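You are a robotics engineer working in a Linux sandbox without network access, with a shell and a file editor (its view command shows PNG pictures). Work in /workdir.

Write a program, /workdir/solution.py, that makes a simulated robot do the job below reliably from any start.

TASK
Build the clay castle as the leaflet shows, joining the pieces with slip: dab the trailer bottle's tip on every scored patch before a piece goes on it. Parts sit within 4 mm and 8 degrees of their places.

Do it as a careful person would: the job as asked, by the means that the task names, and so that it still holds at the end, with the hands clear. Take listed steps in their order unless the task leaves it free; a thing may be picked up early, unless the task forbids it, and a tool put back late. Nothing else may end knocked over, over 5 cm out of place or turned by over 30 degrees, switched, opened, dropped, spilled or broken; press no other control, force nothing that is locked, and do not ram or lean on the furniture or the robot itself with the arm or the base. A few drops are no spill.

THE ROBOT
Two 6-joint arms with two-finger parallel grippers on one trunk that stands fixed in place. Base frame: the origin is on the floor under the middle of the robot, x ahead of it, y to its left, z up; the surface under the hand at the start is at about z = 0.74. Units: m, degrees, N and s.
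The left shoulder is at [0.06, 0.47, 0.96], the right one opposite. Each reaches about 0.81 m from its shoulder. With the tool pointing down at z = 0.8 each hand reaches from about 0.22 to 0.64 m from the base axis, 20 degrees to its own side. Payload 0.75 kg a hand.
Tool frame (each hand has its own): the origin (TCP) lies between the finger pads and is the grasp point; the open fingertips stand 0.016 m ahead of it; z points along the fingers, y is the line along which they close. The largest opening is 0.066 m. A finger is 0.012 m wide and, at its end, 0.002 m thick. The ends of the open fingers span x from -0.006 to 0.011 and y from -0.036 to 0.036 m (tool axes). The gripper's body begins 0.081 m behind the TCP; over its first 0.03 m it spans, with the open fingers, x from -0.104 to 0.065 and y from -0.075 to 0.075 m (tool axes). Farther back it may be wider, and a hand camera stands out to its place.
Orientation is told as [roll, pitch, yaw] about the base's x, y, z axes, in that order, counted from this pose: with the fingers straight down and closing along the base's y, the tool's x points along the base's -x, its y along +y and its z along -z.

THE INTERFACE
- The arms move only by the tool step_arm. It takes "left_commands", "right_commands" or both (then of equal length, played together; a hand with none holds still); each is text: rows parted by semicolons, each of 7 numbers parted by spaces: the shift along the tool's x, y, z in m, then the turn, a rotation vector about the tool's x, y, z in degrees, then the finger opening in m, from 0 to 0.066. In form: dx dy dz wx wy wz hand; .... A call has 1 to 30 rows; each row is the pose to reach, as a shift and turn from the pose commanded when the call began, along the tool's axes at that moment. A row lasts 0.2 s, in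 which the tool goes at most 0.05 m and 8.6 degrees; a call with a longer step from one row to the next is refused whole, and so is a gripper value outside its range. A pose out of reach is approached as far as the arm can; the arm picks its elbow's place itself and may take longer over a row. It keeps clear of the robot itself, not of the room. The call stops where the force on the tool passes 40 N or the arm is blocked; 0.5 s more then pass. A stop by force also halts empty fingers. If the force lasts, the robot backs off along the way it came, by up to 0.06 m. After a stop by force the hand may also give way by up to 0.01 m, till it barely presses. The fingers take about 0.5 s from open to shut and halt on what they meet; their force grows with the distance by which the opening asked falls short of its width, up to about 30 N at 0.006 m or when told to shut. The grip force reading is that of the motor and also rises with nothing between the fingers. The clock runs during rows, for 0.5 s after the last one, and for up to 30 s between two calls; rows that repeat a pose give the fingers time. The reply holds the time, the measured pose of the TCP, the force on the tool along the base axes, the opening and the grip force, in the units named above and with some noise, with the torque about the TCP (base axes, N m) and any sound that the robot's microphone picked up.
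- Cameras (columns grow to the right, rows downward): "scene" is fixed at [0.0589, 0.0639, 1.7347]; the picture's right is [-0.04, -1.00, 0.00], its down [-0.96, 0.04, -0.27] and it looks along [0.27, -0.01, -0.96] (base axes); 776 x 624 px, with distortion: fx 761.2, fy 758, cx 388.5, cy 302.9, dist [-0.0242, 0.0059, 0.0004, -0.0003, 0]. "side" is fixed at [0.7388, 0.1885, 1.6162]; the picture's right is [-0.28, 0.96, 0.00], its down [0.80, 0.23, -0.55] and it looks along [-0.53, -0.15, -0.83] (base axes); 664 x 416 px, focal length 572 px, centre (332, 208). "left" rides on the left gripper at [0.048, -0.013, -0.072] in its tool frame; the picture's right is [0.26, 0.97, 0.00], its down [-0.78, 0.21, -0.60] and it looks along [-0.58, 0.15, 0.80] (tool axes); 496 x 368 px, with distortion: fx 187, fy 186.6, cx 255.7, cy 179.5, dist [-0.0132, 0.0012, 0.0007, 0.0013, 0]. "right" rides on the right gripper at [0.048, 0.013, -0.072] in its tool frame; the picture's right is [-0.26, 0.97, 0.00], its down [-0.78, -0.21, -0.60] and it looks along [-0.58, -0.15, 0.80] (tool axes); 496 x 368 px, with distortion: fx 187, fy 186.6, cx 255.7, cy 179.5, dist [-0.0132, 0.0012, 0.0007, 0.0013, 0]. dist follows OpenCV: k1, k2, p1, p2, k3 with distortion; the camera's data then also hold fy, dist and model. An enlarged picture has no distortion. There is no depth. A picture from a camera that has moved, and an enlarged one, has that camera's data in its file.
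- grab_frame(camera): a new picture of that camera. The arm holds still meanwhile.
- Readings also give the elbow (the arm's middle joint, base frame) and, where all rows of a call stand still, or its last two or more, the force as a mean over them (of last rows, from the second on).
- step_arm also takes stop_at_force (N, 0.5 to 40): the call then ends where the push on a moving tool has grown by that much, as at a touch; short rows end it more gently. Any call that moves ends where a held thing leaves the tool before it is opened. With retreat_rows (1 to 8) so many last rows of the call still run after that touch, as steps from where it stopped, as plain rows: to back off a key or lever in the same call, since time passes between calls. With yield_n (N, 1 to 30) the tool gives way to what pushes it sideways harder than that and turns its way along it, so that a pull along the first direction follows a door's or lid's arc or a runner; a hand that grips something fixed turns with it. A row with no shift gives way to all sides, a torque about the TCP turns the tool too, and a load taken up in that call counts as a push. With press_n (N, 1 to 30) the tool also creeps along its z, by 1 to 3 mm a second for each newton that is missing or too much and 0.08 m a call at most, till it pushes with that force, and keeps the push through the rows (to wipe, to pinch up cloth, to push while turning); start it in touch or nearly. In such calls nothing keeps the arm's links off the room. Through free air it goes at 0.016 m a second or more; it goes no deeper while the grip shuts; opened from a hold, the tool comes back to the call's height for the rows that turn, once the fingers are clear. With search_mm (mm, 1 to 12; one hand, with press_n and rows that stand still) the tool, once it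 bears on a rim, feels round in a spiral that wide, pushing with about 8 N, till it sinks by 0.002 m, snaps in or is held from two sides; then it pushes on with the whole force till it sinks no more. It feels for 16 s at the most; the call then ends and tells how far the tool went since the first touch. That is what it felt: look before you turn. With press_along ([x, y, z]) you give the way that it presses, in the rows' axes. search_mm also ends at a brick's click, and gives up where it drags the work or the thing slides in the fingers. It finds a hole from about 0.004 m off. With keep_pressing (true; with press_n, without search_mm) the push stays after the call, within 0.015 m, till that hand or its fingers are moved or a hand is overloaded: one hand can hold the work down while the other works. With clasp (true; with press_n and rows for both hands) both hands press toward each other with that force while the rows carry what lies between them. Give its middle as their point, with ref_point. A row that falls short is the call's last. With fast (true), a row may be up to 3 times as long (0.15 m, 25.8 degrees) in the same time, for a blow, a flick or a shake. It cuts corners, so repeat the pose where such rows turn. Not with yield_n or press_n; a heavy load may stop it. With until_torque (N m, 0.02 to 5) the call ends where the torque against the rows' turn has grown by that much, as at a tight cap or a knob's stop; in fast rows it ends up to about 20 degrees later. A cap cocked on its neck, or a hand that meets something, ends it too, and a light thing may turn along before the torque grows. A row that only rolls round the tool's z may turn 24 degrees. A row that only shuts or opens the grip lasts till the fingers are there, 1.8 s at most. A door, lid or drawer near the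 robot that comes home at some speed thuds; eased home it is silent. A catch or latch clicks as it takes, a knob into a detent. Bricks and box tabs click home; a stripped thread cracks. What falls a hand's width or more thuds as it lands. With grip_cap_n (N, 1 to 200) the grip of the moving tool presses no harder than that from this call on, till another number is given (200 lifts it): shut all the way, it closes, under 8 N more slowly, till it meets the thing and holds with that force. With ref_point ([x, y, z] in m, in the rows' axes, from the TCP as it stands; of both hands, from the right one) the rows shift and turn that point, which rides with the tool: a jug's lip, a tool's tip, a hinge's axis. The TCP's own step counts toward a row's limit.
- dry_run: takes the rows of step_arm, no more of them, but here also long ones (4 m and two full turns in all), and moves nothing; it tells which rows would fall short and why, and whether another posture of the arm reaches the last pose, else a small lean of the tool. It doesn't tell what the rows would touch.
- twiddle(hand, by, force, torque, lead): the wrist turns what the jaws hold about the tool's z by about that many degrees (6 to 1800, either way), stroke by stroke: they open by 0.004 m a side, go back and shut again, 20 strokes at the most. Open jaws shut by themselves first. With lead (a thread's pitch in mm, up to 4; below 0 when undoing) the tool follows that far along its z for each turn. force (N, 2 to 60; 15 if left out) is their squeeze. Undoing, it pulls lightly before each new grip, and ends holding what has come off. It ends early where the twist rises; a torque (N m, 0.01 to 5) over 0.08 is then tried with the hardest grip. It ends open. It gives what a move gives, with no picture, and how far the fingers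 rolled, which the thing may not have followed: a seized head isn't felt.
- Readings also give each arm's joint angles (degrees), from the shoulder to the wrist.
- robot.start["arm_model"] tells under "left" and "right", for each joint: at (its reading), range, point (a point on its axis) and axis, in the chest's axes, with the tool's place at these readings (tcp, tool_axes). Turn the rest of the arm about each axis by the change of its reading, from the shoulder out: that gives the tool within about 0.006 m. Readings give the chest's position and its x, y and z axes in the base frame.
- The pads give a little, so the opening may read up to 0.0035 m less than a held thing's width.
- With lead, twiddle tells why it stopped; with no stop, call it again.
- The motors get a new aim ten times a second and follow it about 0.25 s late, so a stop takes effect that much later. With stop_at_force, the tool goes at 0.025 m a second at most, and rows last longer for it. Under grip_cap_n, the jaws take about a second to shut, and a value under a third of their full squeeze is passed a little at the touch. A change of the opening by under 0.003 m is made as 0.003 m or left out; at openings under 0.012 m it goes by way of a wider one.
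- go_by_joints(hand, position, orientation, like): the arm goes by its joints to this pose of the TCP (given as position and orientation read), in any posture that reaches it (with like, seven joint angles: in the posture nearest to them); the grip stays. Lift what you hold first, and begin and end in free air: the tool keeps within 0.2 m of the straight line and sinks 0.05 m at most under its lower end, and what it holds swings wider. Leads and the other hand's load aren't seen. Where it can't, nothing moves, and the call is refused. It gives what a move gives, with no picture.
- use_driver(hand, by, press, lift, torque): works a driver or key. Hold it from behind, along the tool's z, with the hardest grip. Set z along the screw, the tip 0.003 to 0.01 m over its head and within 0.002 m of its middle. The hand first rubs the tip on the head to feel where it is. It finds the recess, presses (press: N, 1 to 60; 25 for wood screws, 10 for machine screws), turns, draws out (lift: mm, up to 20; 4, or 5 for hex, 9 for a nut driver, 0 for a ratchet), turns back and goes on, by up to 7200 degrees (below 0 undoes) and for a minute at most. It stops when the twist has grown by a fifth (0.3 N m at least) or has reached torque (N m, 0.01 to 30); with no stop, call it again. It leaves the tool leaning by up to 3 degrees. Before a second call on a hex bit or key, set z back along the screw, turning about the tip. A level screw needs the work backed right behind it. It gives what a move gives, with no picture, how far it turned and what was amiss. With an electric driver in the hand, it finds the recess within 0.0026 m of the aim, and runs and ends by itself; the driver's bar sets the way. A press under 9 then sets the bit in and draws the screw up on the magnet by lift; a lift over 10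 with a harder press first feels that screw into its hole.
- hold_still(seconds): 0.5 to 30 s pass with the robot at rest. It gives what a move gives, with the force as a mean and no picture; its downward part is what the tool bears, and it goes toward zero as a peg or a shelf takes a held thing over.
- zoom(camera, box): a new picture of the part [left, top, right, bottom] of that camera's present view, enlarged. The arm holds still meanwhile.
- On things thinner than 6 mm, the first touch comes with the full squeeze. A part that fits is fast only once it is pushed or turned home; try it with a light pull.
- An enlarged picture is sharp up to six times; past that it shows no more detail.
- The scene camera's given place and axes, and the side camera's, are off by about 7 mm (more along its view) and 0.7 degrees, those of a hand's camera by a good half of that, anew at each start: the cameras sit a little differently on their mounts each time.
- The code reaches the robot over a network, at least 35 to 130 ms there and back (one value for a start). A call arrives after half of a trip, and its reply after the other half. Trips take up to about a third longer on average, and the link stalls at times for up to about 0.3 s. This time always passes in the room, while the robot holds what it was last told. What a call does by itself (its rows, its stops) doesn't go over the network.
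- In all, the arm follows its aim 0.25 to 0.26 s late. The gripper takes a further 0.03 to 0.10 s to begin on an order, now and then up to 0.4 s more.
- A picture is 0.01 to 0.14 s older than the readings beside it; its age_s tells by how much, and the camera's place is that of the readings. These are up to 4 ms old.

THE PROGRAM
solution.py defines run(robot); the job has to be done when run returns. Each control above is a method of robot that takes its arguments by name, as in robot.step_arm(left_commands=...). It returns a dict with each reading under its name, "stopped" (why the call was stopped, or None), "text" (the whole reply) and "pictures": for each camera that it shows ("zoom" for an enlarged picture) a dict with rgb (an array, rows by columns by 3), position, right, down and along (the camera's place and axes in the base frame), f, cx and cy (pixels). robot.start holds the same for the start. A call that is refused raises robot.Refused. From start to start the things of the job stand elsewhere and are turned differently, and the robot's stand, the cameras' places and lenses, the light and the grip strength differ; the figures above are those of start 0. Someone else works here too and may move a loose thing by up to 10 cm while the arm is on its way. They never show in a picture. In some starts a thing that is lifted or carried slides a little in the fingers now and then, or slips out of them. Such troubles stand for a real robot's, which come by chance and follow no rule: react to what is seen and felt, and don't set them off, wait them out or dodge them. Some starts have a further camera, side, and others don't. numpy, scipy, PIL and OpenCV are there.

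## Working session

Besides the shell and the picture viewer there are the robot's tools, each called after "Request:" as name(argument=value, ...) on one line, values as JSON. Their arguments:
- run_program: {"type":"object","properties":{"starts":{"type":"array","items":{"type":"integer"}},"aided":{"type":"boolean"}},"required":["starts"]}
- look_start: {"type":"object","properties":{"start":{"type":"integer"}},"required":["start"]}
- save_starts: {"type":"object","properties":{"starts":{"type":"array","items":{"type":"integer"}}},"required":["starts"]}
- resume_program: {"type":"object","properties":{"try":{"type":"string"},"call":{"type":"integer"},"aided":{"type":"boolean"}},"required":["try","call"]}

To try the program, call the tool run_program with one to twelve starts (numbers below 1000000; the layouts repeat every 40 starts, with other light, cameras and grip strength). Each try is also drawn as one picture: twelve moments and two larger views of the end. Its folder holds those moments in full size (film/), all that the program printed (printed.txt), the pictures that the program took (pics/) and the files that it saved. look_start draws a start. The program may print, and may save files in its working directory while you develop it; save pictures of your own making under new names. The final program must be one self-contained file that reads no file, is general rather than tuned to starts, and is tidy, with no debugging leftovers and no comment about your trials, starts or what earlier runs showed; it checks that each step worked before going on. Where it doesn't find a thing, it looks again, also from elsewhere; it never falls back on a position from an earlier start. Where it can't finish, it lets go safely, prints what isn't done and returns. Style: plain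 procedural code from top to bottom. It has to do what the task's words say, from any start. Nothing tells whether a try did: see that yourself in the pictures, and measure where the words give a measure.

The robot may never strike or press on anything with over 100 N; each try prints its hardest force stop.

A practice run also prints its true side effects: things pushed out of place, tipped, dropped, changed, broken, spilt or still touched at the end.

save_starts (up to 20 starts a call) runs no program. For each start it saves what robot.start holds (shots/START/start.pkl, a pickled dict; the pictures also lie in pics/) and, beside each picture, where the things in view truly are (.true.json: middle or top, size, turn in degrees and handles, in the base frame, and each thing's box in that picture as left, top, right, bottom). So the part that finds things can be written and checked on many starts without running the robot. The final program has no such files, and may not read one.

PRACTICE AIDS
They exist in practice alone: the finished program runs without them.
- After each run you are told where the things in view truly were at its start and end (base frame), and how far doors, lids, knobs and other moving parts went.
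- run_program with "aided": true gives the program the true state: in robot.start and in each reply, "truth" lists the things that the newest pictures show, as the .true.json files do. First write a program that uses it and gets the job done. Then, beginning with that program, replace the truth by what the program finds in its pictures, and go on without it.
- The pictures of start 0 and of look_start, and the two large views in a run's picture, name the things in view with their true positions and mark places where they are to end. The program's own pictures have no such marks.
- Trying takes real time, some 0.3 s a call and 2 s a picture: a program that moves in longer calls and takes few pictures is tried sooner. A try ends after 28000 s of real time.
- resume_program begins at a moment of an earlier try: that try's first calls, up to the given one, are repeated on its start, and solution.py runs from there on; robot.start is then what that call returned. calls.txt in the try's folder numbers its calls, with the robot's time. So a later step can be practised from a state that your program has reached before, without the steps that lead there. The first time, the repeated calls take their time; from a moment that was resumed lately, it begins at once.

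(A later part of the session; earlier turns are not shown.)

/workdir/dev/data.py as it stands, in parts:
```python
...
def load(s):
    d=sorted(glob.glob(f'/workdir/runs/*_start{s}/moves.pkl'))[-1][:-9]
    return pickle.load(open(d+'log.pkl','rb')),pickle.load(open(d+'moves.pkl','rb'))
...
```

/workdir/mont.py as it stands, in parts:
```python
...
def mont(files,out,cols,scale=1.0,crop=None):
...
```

```bash
cd /workdir; cat dev/p3_survey.py dev/p4_arm.py
```

```text
# ---------------------------------------------------------------- the table as the scene camera shows it

FINE, COARSE = 0.6 * MM, 1.2 * MM


def plan_view(eye, low, high, pixel):
    """An empty view from the eye straight down on the rectangle low..high of the board's level."""
    size = np.round((high - low)[::-1] / pixel).astype(int)
    centre = (high - eye[:2])[::-1] / pixel
    return make_view(np.zeros((size[1], size[0], 3), np.uint8), pose([[0, -1, 0], [-1, 0, 0], [0, 0, -1]], eye),
                     (eye[2] - BOARD_Z) / pixel, *centre)


def lens_of(view):
    return np.array([[view.f, 0, view.centre[0]], [0, view.f, view.centre[1]], [0, 0, 1]])


def paint(target, source, like=None):
    """Draw a view into another from the same place; with like, at that picture's exposure."""
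    warp = lens_of(target) @ target.T[:3, :3].T @ source.T[:3, :3] @ np.linalg.inv(lens_of(source))
    size = tuple(int(n) for n in target.size)
    rgb = cv2.warpPerspective(source.rgb, warp, size, borderMode=cv2.BORDER_REPLICATE)
    if like is None:
        target.rgb = rgb
        return
    inside = cv2.warpPerspective(np.full(source.rgb.shape[:2], 255, np.uint8), warp, size) == 255
    x, y, width, height = cv2.boundingRect(inside.astype(np.uint8))
    if width:
        part = np.s_[y:y + height, x:x + width]
        mask = inside[part][..., None]
        wanted, got = (cv2.blur(((image[part] + 1.0) * mask).astype(np.float32), (41, 41)) for image in (like, rgb))
        np.copyto(target.rgb[part], np.clip(rgb[part] * wanted / np.maximum(got, 1e-3), 0, 255), "unsafe", mask)


def find_board(picture):
    """The board's pose, from its outline in the whole scene picture."""
    view = plan_view(picture.T[:3, 3], np.array([0.0, -0.85]), np.array([0.85, 0.75]), 2.5 * MM)
    paint(view, picture)
    maps, best = edge_maps(view, 2), (0, None)
    for yaw in np.arange(-105, -74.9, 1.0) * DEG:
        board = body("board", pose(rot_z(yaw), (0.4, 0, TABLE_Z)))
        _, pixels, normals = edge_points(view, board, 8)
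        places = np.array([(x, y, TABLE_Z) for x in np.arange(0.25, 0.6, 0.004) for y in np.arange(-0.3, 0.2, 0.004)])
        shifts = (project(view, places) - project(view, board.T[:3, 3])).astype(np.float32)
        score = look_up(maps, direction_layer(normals), pixels[:, 0] + shifts[:, :1], pixels[:, 1] + shifts[:, 1:])
        ends = np.abs(normals[:, 0]) > 0.7
        far = ~ends & (pixels[:, 1] < pixels[:, 1].mean())
        score = score[:, ends].mean(1) + 0.8 * score[:, far].mean(1) + 0.4 * score[:, ~ends & ~far].mean(1)
        best = max(best, (score.max(), pose(rot_z(yaw), places[score.argmax()])), key=lambda b: b[0])
    return body("board", best[1])


def tile_boxes(picture, points):
    """Boxes, each a third of the picture wide and high, that cover these points."""
    size = picture.size // 3
    pixels = project(picture, points)
    pixels = pixels[((pixels > 0) & (pixels < picture.size)).all(1)]
    boxes = []
    while len(pixels):
        left = pixels[:, 0].min()
        top = pixels[pixels[:, 0] < left + size[0] - 16, 1].min()
        corner = np.clip(np.array([left, top], int) - 8, 0, picture.size - size)
        boxes.append([int(n) for n in (*corner, *(corner + size))])
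        pixels = pixels[~((pixels >= corner) & (pixels <= corner + size)).all(1)]
    return boxes


def silhouette(view, things):
    mask = np.zeros(view.size[::-1], np.uint8)
    for thing in things:
        for part in thing.shape.parts:
            hull = cv2.convexHull(np.round(8 * project(view, apply(thing.T, part.corners))).astype(np.int32))
            cv2.fillConvexPoly(mask, hull, 1, shift=3)
    return mask


def grown(mask, pixels):
    return cv2.dilate(mask, cv2.getStructuringElement(cv2.MORPH_ELLIPSE, (2 * pixels + 1,) * 2))


def clay_map(view, board):
    """How much each pixel of a plan view has the clay's colour and not that of the wood around it (0 to 1)."""
    bright, hue, blue = cv2.GaussianBlur(channels(view), (0, 0), 1.0).transpose(2, 0, 1)
    on_board = silhouette(view, [board]) > 0
    wood, clay = np.percentile(hue[on_board], [50, 94])
    sample = on_board & (hue > clay)
    dark = np.clip((np.median(bright[sample]) - 0.45 - bright) / 0.25, 0, 1)
    bluish = np.clip((blue - np.median(blue[sample]) - 0.06) / 0.06, 0, 1)
    hue = np.where(dark * bluish > 0.5, wood, hue)
    width = int(0.1 * view.f / (view.T[2, 3] - BOARD_Z))
    around = cv2.morphologyEx(cv2.blur(hue, (9, 9)), cv2.MORPH_OPEN, np.ones((width // 4, width), np.uint8))
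    around = np.where(on_board, wood, np.maximum(around, wood))
    return np.clip((hue - around) / np.maximum(0.8 * (clay - around), 0.3 * (clay - wood)), 0, 1)


def ground_at(board, point, margin=0.0):
    inside = np.abs(apply(inverse(board.T), point)[:2]) < board.shape.corners.max(0)[:2] - margin
    return BOARD_Z if inside.all() else TABLE_Z


def resting(kind, R, view, pixel, board):
    """The thing turned by R with its middle at this pixel and its lowest corner on the ground."""
    shape = SHAPES[kind]
    drop = -((shape.corners - shape.middle) @ R[2]).min()
    z = ground_at(board, onto_level(view, pixel, BOARD_Z + drop)) + drop
    return body(kind, pose(R, onto_level(view, pixel, z) - R @ shape.middle))


def lying_faces(kind):
    """The turns from upright that lay a thing flat in another way."""
    side, end, over = rot_x(90 * DEG), rot_y(90 * DEG), rot_x(180 * DEG)
    if "wall" in kind:
        return [side, end]
    return {"tower": [side], "bottle": [side], "roof": [over, side], "cone": [rot_x(124 * DEG)],
            "spire": [rot_x(126 * DEG)]}.get(kind, [])


def attitudes(kind, how):
    """Turns that cover the ways a thing can be "upright", "lying" flat or "leaning"."""
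    shape = SHAPES[kind]
    if how == "upright":
        count = int(2 * np.pi * max(shape.radius, 0.03) / (5 * MM) / shape.turns) if shape.turns else 1
        return [rot_z(2 * np.pi * k / count / max(shape.turns, 1)) for k in range(count)]
    box = kind not in ("roof", "spire", "cone", "bottle")
    if how == "lying":
        return [rot_z(yaw * DEG) @ R for R in lying_faces(kind) for yaw in range(0, 180 if box else 360, 9)]
    tilts = np.arange(15, 46 if kind == "turret" else 91 if box else 181, 15)
    rolls = {0: [0], 2: [0, 25, 65, 90, 115, 155], 4: [0, 30, 60]}[shape.turns]
    return [rot_z(yaw * DEG) @ rot_x(tilt * DEG) @ rot_z(roll * DEG) for tilt in tilts for roll in rolls
            for yaw in range(0, 180 if box and tilt == 90 else 360, 12)]


def seat_spread(thing, shift_mm, turn_deg):
    """How a thing can be off: along its support if it stands flat, else in any way."""
    if thing.flat:
        return spread([shift_mm, shift_mm, 0.15], [0.15, 0.15, turn_deg])
    return spread([shift_mm] * 3, [turn_deg] * 3)


def candidates(survey, kind, seed, how):
    """The best fitting poses of one kind of thing near a pixel of the coarse plan."""
    coarse, shape = survey.coarse, SHAPES[kind]
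    reach = int(0.7 * shape.radius / COARSE) + 4
    shifts = np.mgrid[-reach:reach + 1:2, -reach:reach + 1:2].reshape(2, -1).T.astype(np.float32)
    shifts = shifts[np.hypot(*shifts.T) <= reach]
    maps, rough = edge_maps(coarse, 2), []
    inner = shape.middle + 0.7 * (RNG.dirichlet(np.full(len(shape.corners), 1.5 / len(shape.corners)), 24)
                                  @ shape.corners - shape.middle)
    for R in attitudes(kind, how):
        thing = resting(kind, R, coarse, seed, survey.board)
        _, pixels, normals = edge_points(coarse, thing, max(4, 0.12 * shape.radius / COARSE), plain=True)
        if len(pixels) > 8:
            inside = project(coarse, apply(thing.T, inner)).astype(np.float32)
            score = look_up(maps, direction_layer(normals), pixels[:, 0] + shifts[:, :1],
                            pixels[:, 1] + shifts[:, 1:]).mean(1)
            if "stand" not in kind:
                score += 0.4 * look_up(survey.clay[None], 0, inside[:, 0] + shifts[:, :1],
                                       inside[:, 1] + shifts[:, 1:]).mean(1)
            rough.append((score.max(), R, seed + shifts[score.argmax()]))
    found = []
    for _, R, pixel in sorted(rough, key=lambda r: -r[0])[:12 if how == "leaning" else 3]:
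        thing = resting(kind, R, coarse, pixel, survey.board)
        thing.flat = how != "leaning"
        judge(survey, thing, seat_spread(thing, 2.0, 6.0))
        found.append(thing)
    return found


def judge(survey, thing, factor):
    """Fit a thing to the fine plan; score it by its edges and by how well it covers a clay-coloured area."""
    view = cropped(survey.fine, middle_of(thing), thing.shape.radius + 0.02, FINE)
    fit(view, [thing], [freedom([thing], factor)], [PLATFORM], survey.things, step=3)
    mask = silhouette(survey.coarse, [thing])
    x, y, width, height = cv2.boundingRect(mask)
    part = np.s_[max(y - 12, 0):y + height + 12, max(x - 12, 0):x + width + 12]
    mask, clay, rest = mask[part], survey.clay[part], survey.explained[part] == 0
    covered = clay[mask > 0].sum()
    beside = clay[(grown(mask, 8) > grown(mask, 1)) & rest].sum()
    colour = 0.4 * covered / max(mask.sum(), 1) + 0.3 * covered / max(covered + 2 * beside, 1)
    on_table = apply(inverse(survey.board.T), middle_of(thing))[1] > -0.125
    thing.score = on_table * (thing.match * thing.seen / (thing.seen + 8) + (0.6 if "stand" in thing.kind else colour))


def prepare_survey(fine, board, leaflet):
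    small = cv2.resize(fine.rgb[:fine.size[1] // 2 * 2, :fine.size[0] // 2 * 2], None, fx=0.5, fy=0.5,
                       interpolation=cv2.INTER_AREA)
    coarse = make_view(small, fine.T, fine.f / 2, *((fine.centre - 0.5) / 2))
    worked = body("board", board.T)
    worked.shape = solid([block((-520, 420), (-145, 225), (0, 9))])
    barred = grown(silhouette(coarse, [leaflet]), 2) | (1 - silhouette(coarse, [worked]))
    return Record(fine=fine, coarse=coarse, board=board, clay=clay_map(coarse, board), barred=barred,
                  explained=barred, things=[])


def accept(survey, thing):
    survey.things.append(thing)
    survey.explained = survey.explained | grown(silhouette(survey.coarse, [thing]), 2)


def seeds_of(survey):
    """Pixels in the clay-coloured areas that no thing explains yet, each with the size of its area."""
    mask = ((survey.clay > 0.5) & (survey.explained == 0)).astype(np.uint8)
    count, labels, stats, middles = cv2.connectedComponentsWithStats(cv2.morphologyEx(
        cv2.morphologyEx(mask, cv2.MORPH_CLOSE, np.ones((3, 3), np.uint8)), cv2.MORPH_OPEN, np.ones((4, 4), np.uint8)))
    seeds = []
    for label in range(1, count):
        area = stats[label, cv2.CC_STAT_AREA] * COARSE ** 2
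        if area > 1.6e-4:
            seeds.append((middles[label], area))
            depth = cv2.distanceTransform((labels == label).astype(np.uint8), cv2.DIST_L2, 3)
            for _ in range(min(int(area / 12e-4), 4)):
                cv2.circle(depth, tuple(int(n) for n in seeds[-1][0]), int(max(depth.max(), 0.022 / COARSE)), 0, -1)
                if depth.max() > 3:
                    seeds.append((np.array(cv2.minMaxLoc(depth)[3], float), area))
    return seeds


def detect(survey, missing):
    """Look for the missing kinds: first for clear cases that stand, then in any attitude. Gives the things found."""
    found, missing, tried = [], list(missing), {}
    for ways, enough in ((["upright"], 1.15), (["upright", "lying"], 1.1), (["upright", "lying", "leaning"], 1.1),
                         (["upright", "lying", "leaning"], 0.85)):
        pool = []
        for (seed, area), kind, how in itertools.product(seeds_of(survey) if missing else (), set(missing), ways):
            if area > 0.2 * SHAPES[kind].radius ** 2 and (how == "upright" or "stand" not in kind and kind != "floor"):
                key = (*seed.astype(int) // 3, kind, how)
                if key not in tried:
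                    tried[key] = candidates(survey, kind, seed, how)
                    for thing in tried[key]:
                        inland = ground_at(survey.board, middle_of(thing), 0.025) == BOARD_Z
                        thing.score += 0.1 * (how == "upright" and inland) - (how == "leaning") * (0.05 + 0.15 * inland)
                pool += tried[key]
        for thing in sorted(pool, key=lambda t: -t.score - 3 * t.shape.radius):
            mask = silhouette(survey.coarse, [thing]) > 0
            taken = (survey.explained > survey.barred)[mask].mean() if mask.any() else 1
            unsure = ground_at(survey.board, middle_of(thing), 0.015) != BOARD_Z and "leaning" not in ways
            if thing.kind in missing and thing.score > enough + 0.3 * unsure and taken < 0.45:
                accept(survey, thing)
                missing.remove(thing.kind)
                found.append(thing)
                thing.rivals = [t for t in sorted(pool, key=lambda t: -t.score) if t.kind == thing.kind
                                and np.linalg.norm(middle_of(t) - middle_of(thing)) < 0.02][:6]
    return found


# ---------------------------------------------------------------- the arms

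WORLD = Record()
TOOL_DOWN = np.diag([-1.0, 1.0, -1.0])
UPPER_ARM = np.array([0.0596, 0, 0.3])
FOREARM, WRIST_TO_TOOL, WIDEST = 0.3, 0.1997, 0.066
LOWEST = np.array([-120, -70, 36, -150, 18, -166]) * DEG
HIGHEST = np.array([120, 66, 160, 150, 116, 166]) * DEG
PLAY = np.array([0.25, 0.72, 0.36, 0.1, 0.1, 0.22]) * DEG
SAG = np.array([0.0, 1.15, 0.0, 0.0, 0.5, 0.0]) * DEG
ERROR_SPREAD = np.r_[np.array([1.2, 1.2, 1.2, 2.2, 2.2, 2.2]) * DEG, [1.5 * MM] * 3, [0.35 * DEG] * 3,
                     12 * MM, 12 * MM, 2 * MM, 0.15 * DEG, 0.15 * DEG, 0.8 * DEG, [0.9 * MM] * 3, [0.2 * DEG] * 3]


def shoulder_of(arm):
    return np.array([0.06, -0.47 * arm.side, 0.96])


def links(arm, q):
    """The elbow, the wrist and the tool's pose at these joint readings."""
    upper = rot_z(arm.side * q[0]) @ rot_y(q[1])
    lower = upper @ rot_y(q[2])
    R = lower @ rot_z(arm.side * q[3]) @ rot_y(q[4]) @ rot_z(arm.side * q[5])
    elbow = shoulder_of(arm) + upper @ UPPER_ARM
    wrist = elbow + FOREARM * lower[:, 2]
    return elbow, wrist, pose(R, wrist + WRIST_TO_TOOL * R[:, 2])


def joints_of(arm, T):
    """The joint readings for read tool poses (any leading axes); NaN where a pose is out of reach."""
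    x, y, z = np.moveaxis(T[..., :3, 3] - WRIST_TO_TOOL * T[..., :3, 2] - shoulder_of(arm), -1, 0)
    waist, out, upper = np.arctan2(y, x), np.hypot(x, y), np.linalg.norm(UPPER_ARM)
    cosine = (out * out + z * z - upper ** 2 - FOREARM ** 2) / (2 * upper * FOREARM)
    bend = np.arccos(np.where(np.abs(cosine) <= 1, cosine, np.nan))
    crank = np.arctan2(UPPER_ARM[0], UPPER_ARM[2])
    lean = np.arctan2(out, z) - np.arctan2(FOREARM * np.sin(bend), upper + FOREARM * np.cos(bend)) - crank
    pitch = (lean + bend + crank)[..., None]
    radial = np.cos(waist)[..., None] * T[..., 0, :3] + np.sin(waist)[..., None] * T[..., 1, :3]
    across = np.cos(waist)[..., None] * T[..., 1, :3] - np.sin(waist)[..., None] * T[..., 0, :3]
    under = np.cos(pitch) * radial - np.sin(pitch) * T[..., 2, :3]
    along = np.sin(pitch) * radial + np.cos(pitch) * T[..., 2, :3]
    return np.stack([arm.side * waist, lean, bend + crank, arm.side * np.arctan2(across[..., 2], under[..., 2]),
                     np.arccos(np.clip(along[..., 2], -1, 1)),
                     arm.side * np.arctan2(along[..., 1], -along[..., 0])], -1)


def small_move(twist):
    return pose(rot_about(twist[3:]), twist[:3])


def base_error(error):
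    return twisted(np.eye(4), error[12:18], np.array([0.4, 0, BOARD_Z]))


def tool_at(arm, q=None, error=None):
    """Where the fingers truly are at these readings. The error holds offsets of the joints, of the tool,
    of the base against the scene picture, and a rest that is true only near the last look."""
    q = arm.q if q is None else q
    error = arm.error if error is None else error
    return base_error(error) @ links(arm, q + error[:6])[2] @ small_move(error[6:12] + error[18:])


def joints_for(arm, T):
    """The readings at which the fingers truly have these poses."""
    error = arm.error
    return joints_of(arm, inverse(base_error(error)) @ T @ inverse(small_move(error[6:12] + error[18:]))) - error[:6]


def joint_room(q):
    """How far the nearest joint is from the end of its useful range (below 0: out of reach)."""
    return np.nan_to_num(np.minimum(q - LOWEST, HIGHEST - q).min(-1), nan=-1.0)


def read_pose(reply, arm):
    R = Rotation.from_euler("xyz", reply[arm.name + "_orientation"], degrees=True).as_matrix()
    return pose(R @ TOOL_DOWN, reply[arm.name + "_position"])


def take_readings(reply):
    WORLD.time = reply["t"]
    for arm in WORLD.arms:
        arm.q = joints_of(arm, read_pose(reply, arm))
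        if np.isnan(arm.q).any():
            arm.q = np.delete(np.array(reply[arm.name + "_joint angles"], float), 2) * DEG
        arm.opening = reply[arm.name + "_opening"]


def new_arm(name, start):
    arm = Record(name=name, side=1.0 if name == "right" else -1.0, asked=WIDEST, held=None, grip=None,
                 error=np.zeros(24), doubt=np.diag(ERROR_SPREAD ** 2), last_look=None,
                 way=np.zeros(6), lag=np.zeros(6), last_settled=np.zeros(6), parked=False)
    tool = read_pose(start, arm)
    arm.command = pose(TOOL_DOWN if np.trace(TOOL_DOWN @ tool[:3, :3]) > 2.99 else tool[:3, :3],
                       tool[:3, 3] + 0.005 * UP)
    arm.lens = view_of(start["pictures"][name])
    arm.mount = inverse(tool) @ arm.lens.T
    return arm


def send(arm, poses, **options):
    """Command these read poses, in rows short enough for the arm."""
    rows = []
    for T in poses:
        last = rows[-1] if rows else arm.command
        twist = twist_between(last, T)
        count = int(max(np.linalg.norm(twist[:3]) / 0.048, np.linalg.norm(twist[3:]) / (8.3 * DEG))) + 1
        rows += [twisted(last, twist * k / count, last[:3, 3]) for k in range(1, count + 1)]
    for first in range(0, len(rows), 30):
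        steps = [inverse(arm.command) @ T for T in rows[first:first + 30]]
        text = ";".join(" ".join(f"{n:.6f}" for n in (*S[:3, 3], *rot_vector(S[:3, :3]) / DEG, arm.asked))
                        for S in steps)
        reply = WORLD.robot.step_arm(**{arm.name + "_commands": text}, **options)
        take_readings(reply)
        arm.command = arm.command @ steps[-1]
        arm.command[:3, :3] = Rotation.from_matrix(arm.command[:3, :3]).as_matrix()
        if reply["stopped"] or "out of reach" in reply["text"]:
            if reply["stopped"]:
                arm.command = read_pose(reply, arm)
            else:
                arm.command = links(arm, arm.q - expected_lag(arm, arm.q, arm.way))[2]
            arm.way = np.zeros(6)
            raise Trouble(f"the {arm.name} arm stopped: {reply['stopped'] or 'out of reach'}")


def expected_lag(arm, q, way):
    """How far weight and friction leave the joints from their aims after they have moved that way."""
    load = np.linalg.norm((links(arm, q)[1] - shoulder_of(arm))[:2]) / 0.47
    return arm.lag + SAG * [1, 1.6 * load - 0.6, 1, 1, 1, 1] - way * PLAY * [1, load, 1, 1, 1, 1]


def drive(arm, legs):
    """Go through joint readings, each in at least so many rows, aiming past them by the expected lag."""
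    if not min(joint_room(goal) for goal, _ in legs) > -5 * DEG:
        raise Trouble(f"the {arm.name} arm cannot reach there")
    last, poses = arm.q, []
    for goal, rows in legs:
        twist = twist_between(links(arm, last)[2], links(arm, goal)[2])
        rows = max(rows, int(max(np.linalg.norm(twist[:3]) / 0.04, np.linalg.norm(twist[3:]) / (7.5 * DEG),
                                 np.abs(goal - last).max() / (7.5 * DEG))) + 1)
        arm.way = np.where(np.abs(goal - last) > 0.05 * DEG, np.sign(goal - last), arm.way)
        poses += [links(arm, q - expected_lag(arm, q, arm.way))[2] for q in np.linspace(last, goal, rows + 1)[1:]]
        last = goal
    arm.parked = False
    send(arm, poses)


def raised(arm, q, shift):
    """Readings for the tool shifted upward and leaning slightly, so that on the way back to q the three big
    joints all turn forward: only then does their friction repeat."""
    tool = links(arm, q)[2]
    J = np.array([twist_between(tool, links(arm, q + 1e-5 * e)[2]) / 1e-5 for e in np.eye(6)]).T
    leads = -np.array([0.4, 0.95]) * DEG * np.linalg.norm(shift) / (12 * MM)
    return q + np.linalg.lstsq(np.vstack([J[:3], np.eye(6)[[0, 2]], 0.01 * J[3:]]), np.r_[shift, leads, 0, 0, 0],
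                               rcond=None)[0]


def settle(arm, goal, before=(), way=UP, touch=False):
    """Come down slowly on these readings. Gives the height by which the tool stayed above them."""
    legs = list(before)
    run = (goal - (legs[-1][0] if legs else arm.q))[:3] / DEG
    if (run < [0.15, 0.35, 0.4]).any() or run.max() > 4:
        legs.append((raised(arm, goal, 12 * MM * way), int(np.clip(np.abs(run).max() / 1.2, 3, 7))))
    drive(arm, legs + [(goal, 5)])
    short = tool_at(arm)[2, 3] - tool_at(arm, goal)[2, 3]
    if not touch and short < 8 * MM:
        arm.lag = arm.lag + (arm.q - goal) * (0.55 if np.abs(goal - arm.last_settled).max() < 6 * DEG else 0.9)
        arm.last_settled = goal
    return short


def set_fingers(arm, opening):
    arm.asked = float(np.clip(opening, 0, WIDEST))
    send(arm, [arm.command])
```

```bash
cd /workdir; cat dev/dbg.py dev/data.py dev/x2.py; echo ------; cat /tmp/t11.py; echo -----; cat /tmp/t19.py; cat show.py mont.py; ls runs; ls /tmp/*.py
```

```text
import sys,os,glob,pickle,json,time
sys.path.insert(0,'/workdir');sys.path.insert(0,'/workdir/dev')
for _f in sorted(glob.glob('/workdir/dev/p[0-9]_*.py')): exec(compile(open(_f).read(),_f,'exec'))
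from mont import mont
from data import load
np.set_printoptions(precision=3,suppress=True,linewidth=200)
NAMES={'castle floor':'floor','gate wall':'gate wall','window wall':'window wall','short wall':'short wall','round tower':'tower','cone roof':'cone','battlement roof':'roof','square turret':'turret','pyramid spire':'spire','slip trailer bottle':'bottle','trailer stand':'stand','clay pieces board':'board'}
def truth_bodies(ts,all=False):
    out={}
    for t in ts:
        if t['name'] in NAMES and (all or t['tilt']<3):
            k=NAMES[t['name']];R=rot_z(t['yaw']*DEG);b=body(k,pose(R,np.array(t['centre'])-R@SHAPES[k].middle));b.tilt=t['tilt'];b.c=np.array(t['centre'])
            if t['tilt']<3: b.T[2,3]=t['foot_top_z'][0]
            out[(k,tuple(np.round(t['centre'],2)))]=b
    return list(out.values())
def draw(view,things,k=2,screens=(),step=3,box=None,gamma=0.8,color=(0,0,255)):
    im=cv2.resize((255*(view.rgb[...,::-1]/255.)**gamma).astype(np.uint8),None,fx=k,fy=k,interpolation=cv2.INTER_CUBIC)
    for t in things:
        for u in edge_points(view,t,step,things,screens)[1]:
            cv2.circle(im,tuple(np.round(((u+.5)*k-.5)*4).astype(int)),3,color,-1,cv2.LINE_AA,2)
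    if box: im=im[int(box[1]*k):int(box[3]*k),int(box[0]*k):int(box[2]*k)]
    return im
def mosaic_of(s):
    log=load(s)[0];raw=view_of(log[0]['pic']);board=find_board(raw)
    c=board.T[:2,3];m=plan_view(raw.T[:3,3],c-[0.2,0.42],c+[0.32,0.56],0.6*MM);paint(m,raw);like=m.rgb.copy()
    for e in log:
        if e['tag']=='tile': paint(m,view_of(e['pic']),like)
    allt={}
    for e in log:
        for t in e['truth'] or []: allt[t['name'],tuple(np.round(t['centre'],2))]=t
    return m,board,list(allt.values())
import pickle,glob,numpy as np,cv2
def load(s):
    d=sorted(glob.glob(f'/workdir/runs/*_start{s}/moves.pkl'))[-1][:-9]
    return pickle.load(open(d+'log.pkl','rb')),pickle.load(open(d+'moves.pkl','rb'))
def stitch(log,k=3.0):
    raw=log[0]['pic'];H,W=raw['rgb'].shape[:2]
    out=dict(raw);out['f']=out['fy']=raw['f']*k;out['cx']=raw['cx']*k;out['cy']=raw['cy']*k;out['dist']=np.zeros(5)
    im=np.zeros((int(H*k),int(W*k),3),np.uint8)
    for e in log:
        if e['tag']!='tile': continue
        p=e['pic'];s=out['f']/p['f']
        M=np.array([[s,0,out['cx']-s*p['cx']],[0,s,out['cy']-s*p['cy']]])
        cv2.warpAffine(p['rgb'],M,im.shape[1::-1],im,cv2.INTER_LINEAR,cv2.BORDER_TRANSPARENT)
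    out['rgb']=im
    return out
def run(robot):
    WORLD.robot=robot;WORLD.arms=[new_arm(n,robot.start) for n in('left','right')];take_readings(robot.start)
    L,R=WORLD.arms;log=[]
    drive(L,[joints_for(L,pose(TOOL_DOWN,(0.3,0.6,1.0)))],0.04)
    for ip,(p,o) in enumerate((((.45,-.1,.95),(20,0,30)),((.36,-.3,.95),(0,0,-20)))):
        T0=pose(rot_x(o[0]*DEG)@rot_y(o[1]*DEG)@rot_z(o[2]*DEG)@TOOL_DOWN,p)
        drive(R,[joints_for(R,shifted(T0,UP*.02))])
        for tag,l0,l2,h,n in (('A4',.3,.9,12,4),('A8',.3,.9,12,8),('B8',.5,1.5,20,8),('C4',None,None,12,4),('C8',None,None,20,8)):
            for k in range(9):
                T=twisted(T0,np.r_[RNG.normal(0,2*MM,3),RNG.normal(0,.5*DEG,3)],T0[:3,3]);q=joints_of(R,T)
                J=np.array([twist_between(T,links(R,q+1e-6*e)[2])/1e-6 for e in np.eye(6)]).T
                if l0 is None: d=np.linalg.solve(J,np.r_[0,0,h*MM,0,0,0])
                else: d=np.linalg.lstsq(np.vstack([J[:3]*100,J[3:],np.eye(6)[[0,2]]*100]),np.r_[0,0,h*MM*100,0,0,0,-l0*DEG*100,-l2*DEG*100],rcond=None)[0]
                back=q+d+2*np.sign(d)*PLAY
                send(R,[links(R,back)[2]]*2);q0=R.q
                send(R,[links(R,q+d*(1-i/n))[2] for i in range(1,n+1)]+[T])
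                log.append((tag+str(ip),twist_between(T,links(R,R.q)[2]),(R.q-q)/DEG,d/DEG,(R.q-q0)/DEG))
    import pickle;pickle.dump(log,open('log.pkl','wb'))
------
exec(open('/workdir/dev/dbg.py').read())
def first(s):
    m,b,ts=mosaic_of(s);t0=time.time()
    for k in (1,.5): mb=fit(m,[b],[freedom(None,k*spread([2,2,10],[.6,.6,.5]),pivot=middle_of(b))],[PLATFORM],step=5)
    lf=body('leaflet',b.T@pose(None,(0.025,0.1535,0)))
    v=cropped(m,middle_of(lf),0.35,1.5*MM)
    ml=fit(v,[lf],[freedom([lf],spread([6,15,0],[0,0,1.5]),pivot=lf.T[:3,3].copy())],step=4)
    sv=prepare_survey(m,b,lf)
    F=detect(sv,['floor','bottle in stand','window wall','window wall','short wall','short wall','roof','turret','spire','tower','tower','cone','cone'])
    TB=truth_bodies(ts,True);tb=[t for t in TB if t.kind=='board'][0];off=tb.c-middle_of(b);off[2]=0
    line='%d board %.2f leaf %.2f n=%d %.0fs '%(s,mb,ml,len(F),time.time()-t0)
    for f in F:
        k=f.kind.replace('bottle in ','');c=[t for t in TB if t.kind.replace('gate','window')==k]
        p=middle_of(f)+off
        if k=='stand': p[2]=0.786
        t=min(c,key=lambda t:np.linalg.norm(t.c-p));d=(p-t.c)*1000
        if np.linalg.norm(d)>6 or f.score<1.1 or not f.flat or t.tilt>2: line+='\n    %s %.2f d %s tilt %.0f/%.0f'%(k,f.score,d.round(0),tilt_of(f.T)/DEG,t.tilt)
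    print(line,flush=True)
    for f in F: f.known=False
    cv2.imwrite('/tmp/det%d.png'%s,draw(m,F,1,step=5))
    pickle.dump((b.T,lf.T,[(f.kind,f.T,f.flat) for f in F]),open('/tmp/det%d.pkl'%s,'wb'))
if __name__=='__main__':
    from multiprocessing import Pool
    Pool(2).map(first,[int(a) for a in sys.argv[1:]] or (4,9,19,35,0,2,6,8,11,12,16,20,22,24,27,28),1)
-----
exec(open('/workdir/dev/dbg.py').read())
def hatching(view, thing_T, patch, blockers):
    x,y,z,hx,hy=patch
    grid=np.stack(np.meshgrid(np.arange(-hx,hx,0.5*MM)*.8+x,np.arange(-hy,hy,0.5*MM)*.8+y,[z]),-1)[:,:,0]
    P=apply(thing_T,grid);u=project(view,P).astype(np.float32)
    sight=view.T[:3,3]-P.mean((0,1));d=np.linalg.norm(sight);cos=sight@thing_T[:3,2]/d
    if cos<.1 or (u<2).any() or (u>view.size-3).any(): return None
    g=np.log(cv2.remap(view.rgb,u,None,cv2.INTER_LINEAR).mean(2).astype(np.float32)+10)
    band=cv2.GaussianBlur(g,(0,0),.6)-cv2.GaussianBlur(g,(0,0),3.5)
    return cos,d/view.f/MM,np.median(np.abs(band)),g.mean()
for s in (4,19,27,2,6,8,12,24):
    m,b,ts=mosaic_of(s)
    for k in (1,.5): fit(m,[b],[freedom(None,k*spread([2,2,10],[.6,.6,.5]),pivot=middle_of(b))],[PLATFORM],step=5)
    F=[body(k,T) for k,T,fl in pickle.load(open('/tmp/det%d.pkl'%s,'rb'))[2]]
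    out=[]
    for f in F:
        if f.kind in('tower','turret','window wall'):
            flips=[np.eye(3),rot_x(np.pi)]+([rot_x(np.pi/2),rot_x(-np.pi/2),rot_y(np.pi/2),rot_y(-np.pi/2)] if f.kind=='turret' else [])
            r=[hatching(m,f.T@pose(R,f.shape.middle-R@f.shape.middle),f.shape.scored[0],[]) for R in flips]
            out.append(f.kind[:3]+' '+' '.join('(%.2f %.3f)'%(a[0],a[2]) for a in r if a))
    print(s,' | '.join(out))
import sys,glob
from mont import *
d=sorted(glob.glob('runs/%03d_*'%int(sys.argv[1])))[0]
f=sorted(x for x in glob.glob(d+'/pics/*.png') if not x.split('/')[-1].startswith('000_'))
sel=f if len(sys.argv)<3 or sys.argv[2]=='all' else eval('[f[i] for i in %s]'%sys.argv[2])
ims=[]
W=int(sys.argv[4]) if len(sys.argv)>4 else 496
for x in sel:
    im=cv2.imread(x);s=W/im.shape[1];im=cv2.resize(im,None,fx=s,fy=s,interpolation=cv2.INTER_AREA if s<1 else cv2.INTER_CUBIC)
    cv2.putText(im,'%d %s'%(f.index(x),x.split('/')[-1][:-4]),(4,14),0,0.45,(0,255,255),1);ims.append(im)
mont(ims,'/tmp/a.png',int(sys.argv[3]) if len(sys.argv)>3 else 4);print(len(f))
import sys,cv2,numpy as np
def mont(files,out,cols,scale=1.0,crop=None):
    ims=[]
    for f in files:
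        im=cv2.imread(f) if isinstance(f,str) else f
        if im is None: im=np.zeros((100,100,3),np.uint8)
        if crop: im=im[crop[1]:crop[3],crop[0]:crop[2]]
        if scale!=1: im=cv2.resize(im,None,fx=scale,fy=scale,interpolation=cv2.INTER_AREA if scale<1 else cv2.INTER_CUBIC)
        ims.append(im)
    h=max(i.shape[0] for i in ims);w=max(i.shape[1] for i in ims)
    rows=(len(ims)+cols-1)//cols
    M=np.zeros((rows*h,cols*w,3),np.uint8)
    for k,i in enumerate(ims):
        M[k//cols*h:k//cols*h+i.shape[0],k%cols*w:k%cols*w+i.shape[1]]=i
    cv2.imwrite(out,M)
003_start3
004_start3
005_start3
006_start3
007_start3
008_start3
009_start19
009_start35
009_start4
009_start9
010_start3
011_start3
012_start0
012_start11
012_start12
012_start16
012_start2
012_start20
012_start22
012_start24
012_start27
012_start28
012_start6
012_start8
013_start3
014_start3
015_start3
016_start3
017_start123
017_start163
017_start203
017_start243
017_start283
017_start3
017_start323
017_start363
017_start43
017_start83
018_start83
019_start83
020_start163
021_start3
021_start47
022_start3
022_start47
023_start3
024_start3
025_start3
025_start47
026_start3
027_start3
028_start3
028_start47
/tmp/t.py
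/tmp/t1.py
/tmp/t10.py
/tmp/t11.py
/tmp/t12.py
/tmp/t13.py
/tmp/t14.py
/tmp/t15.py
/tmp/t16.py
/tmp/t17.py
/tmp/t18.py
/tmp/t19.py
/tmp/t2.py
/tmp/t3.py
/tmp/t4.py
/tmp/t5.py
/tmp/t6.py
/tmp/t7.py
/tmp/t8.py
/tmp/t9.py
```

View /workdir/start0/pics/000_scene.png

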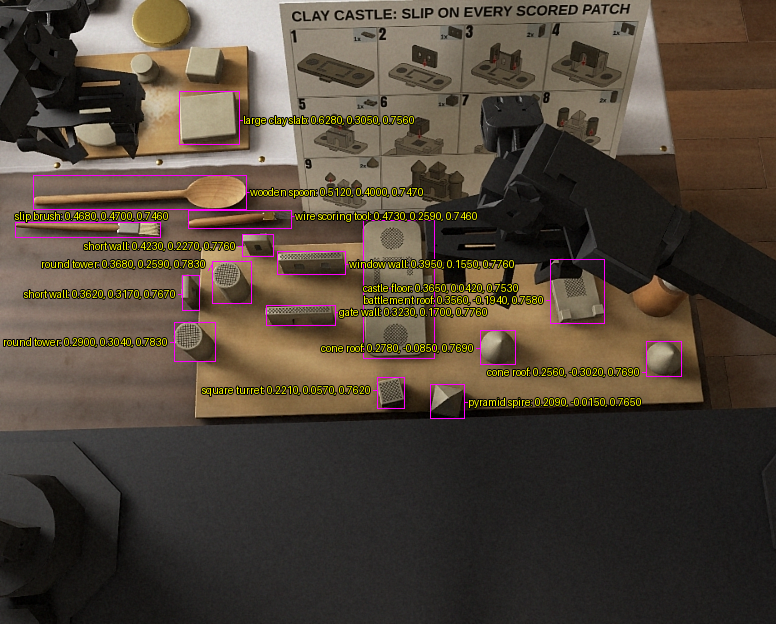

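```bash
cd /workdir; export OMP_NUM_THREADS=1 OPENBLAS_NUM_THREADS=1; python3 - <<'E'
import json
T=json.load(open('truth_all.json'))
print(type(T), list(T)[:3] if isinstance(T,dict) else len(T))
t=T['3'] if isinstance(T,dict) else T[3]
for x in (t if isinstance(t,list) else t.values()): print(x)
E
cat > /tmp/lay.py <<'E'
exec(open('/workdir/dev/dbg.py').read())
ims=[]
for s in (3,4,9,19,20,32):
    im=cv2.imread('/workdir/shots/%d/pics/000_scene.png'%s)
    ims.append(im[60:440,60:776])
mont(ims,'/tmp/a.png',2,0.9)
E
python3 /tmp/lay.py
```

```text
<class 'dict'> ['0', '1', '2']
{'name': 'castle floor', 'centre': [0.476, -0.177, 0.753], 'size': [0.19, 0.093, 0.01], 'yaw': -90.0, 'tilt': 0, 'foot_top_z': [0.748, 0.758], 'box': [21, 62, 155, 131]}
{'name': 'gate wall', 'centre': [0.432, 0.013, 0.776], 'size': [0.084, 0.01, 0.055], 'yaw': -90.0, 'tilt': 0, 'foot_top_z': [0.748, 0.803], 'box': [178, 96, 233, 126]}
{'name': 'window wall', 'centre': [0.504, -0.002, 0.776], 'size': [0.084, 0.01, 0.055], 'yaw': -90.0, 'tilt': 0, 'foot_top_z': [0.748, 0.803], 'box': [183, 133, 217, 158]}
{'name': 'short wall', 'centre': [0.446, 0.134, 0.776], 'size': [0.032, 0.01, 0.055], 'yaw': 51.0, 'tilt': 0, 'foot_top_z': [0.748, 0.803], 'box': [263, 123, 279, 150]}
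{'name': 'round tower', 'centre': [0.32, -0.008, 0.783], 'size': [0.036, 0.036, 0.07], 'yaw': -97.0, 'tilt': 0, 'foot_top_z': [0.748, 0.818], 'box': [182, 7, 220, 46]}
{'name': 'cone roof', 'centre': [0.311, -0.145, 0.769], 'size': [0.044, 0.044, 0.041], 'yaw': -2.0, 'tilt': 0, 'foot_top_z': [0.748, 0.79], 'box': [83, -13, 118, 1]}
{'name': 'short wall', 'centre': [0.38, -0.18, 0.776], 'size': [0.032, 0.01, 0.055], 'yaw': 119.0, 'tilt': 0, 'foot_top_z': [0.748, 0.803], 'box': [38, 26, 92, 44]}
{'name': 'round tower', 'centre': [0.342, 0.087, 0.783], 'size': [0.036, 0.036, 0.07], 'yaw': 176.0, 'tilt': 0, 'foot_top_z': [0.748, 0.818], 'box': [253, 52, 281, 88]}
{'name': 'cone roof', 'centre': [0.33, -0.47, 0.769], 'size': [0.044, 0.044, 0.041], 'yaw': 34.0, 'tilt': 0, 'foot_top_z': [0.748, 0.789]}
{'name': 'battlement roof', 'centre': [0.338, -0.293, 0.758], 'size': [0.088, 0.058, 0.019], 'yaw': 90.0, 'tilt': 0, 'foot_top_z': [0.748, 0.767], 'box': [-1, -11, 18, 3]}
{'name': 'square turret', 'centre': [0.53, -0.31, 0.762], 'size': [0.03, 0.03, 0.028], 'yaw': -64.0, 'tilt': 0, 'foot_top_z': [0.748, 0.776], 'box': [-3, 98, 33, 124]}
{'name': 'pyramid spire', 'centre': [0.433, -0.38, 0.765], 'size': [0.036, 0.036, 0.034], 'yaw': 15.0, 'tilt': 0, 'foot_top_z': [0.748, 0.782]}
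{'name': 'slip trailer bottle', 'centre': [0.451, -0.462, 0.829], 'size': [0.038, 0.038, 0.138], 'yaw': -90.0, 'tilt': 0, 'foot_top_z': [0.76, 0.898]}
{'name': 'trailer stand', 'centre': [0.451, -0.462, 0.786], 'size': [0.064, 0.064, 0.076], 'yaw': -90.0, 'tilt': 0, 'foot_top_z': [0.748, 0.824]}
{'name': 'clay pieces board', 'centre': [0.422, -0.177, 0.744], 'size': [0.66, 0.235, 0.009], 'yaw': -90.0, 'tilt': 0, 'foot_top_z': [0.739, 0.748], 'box': [-3, -15, 310, 168]}
{'name': 'castle leaflet', 'centre': [0.672, -0.19, 0.873], 'size': [0.42, 0.193, 0.265], 'yaw': -90.0, 'tilt': 0, 'foot_top_z': [0.74, 1.005], 'box': [-3, 121, 204, 321]}
```

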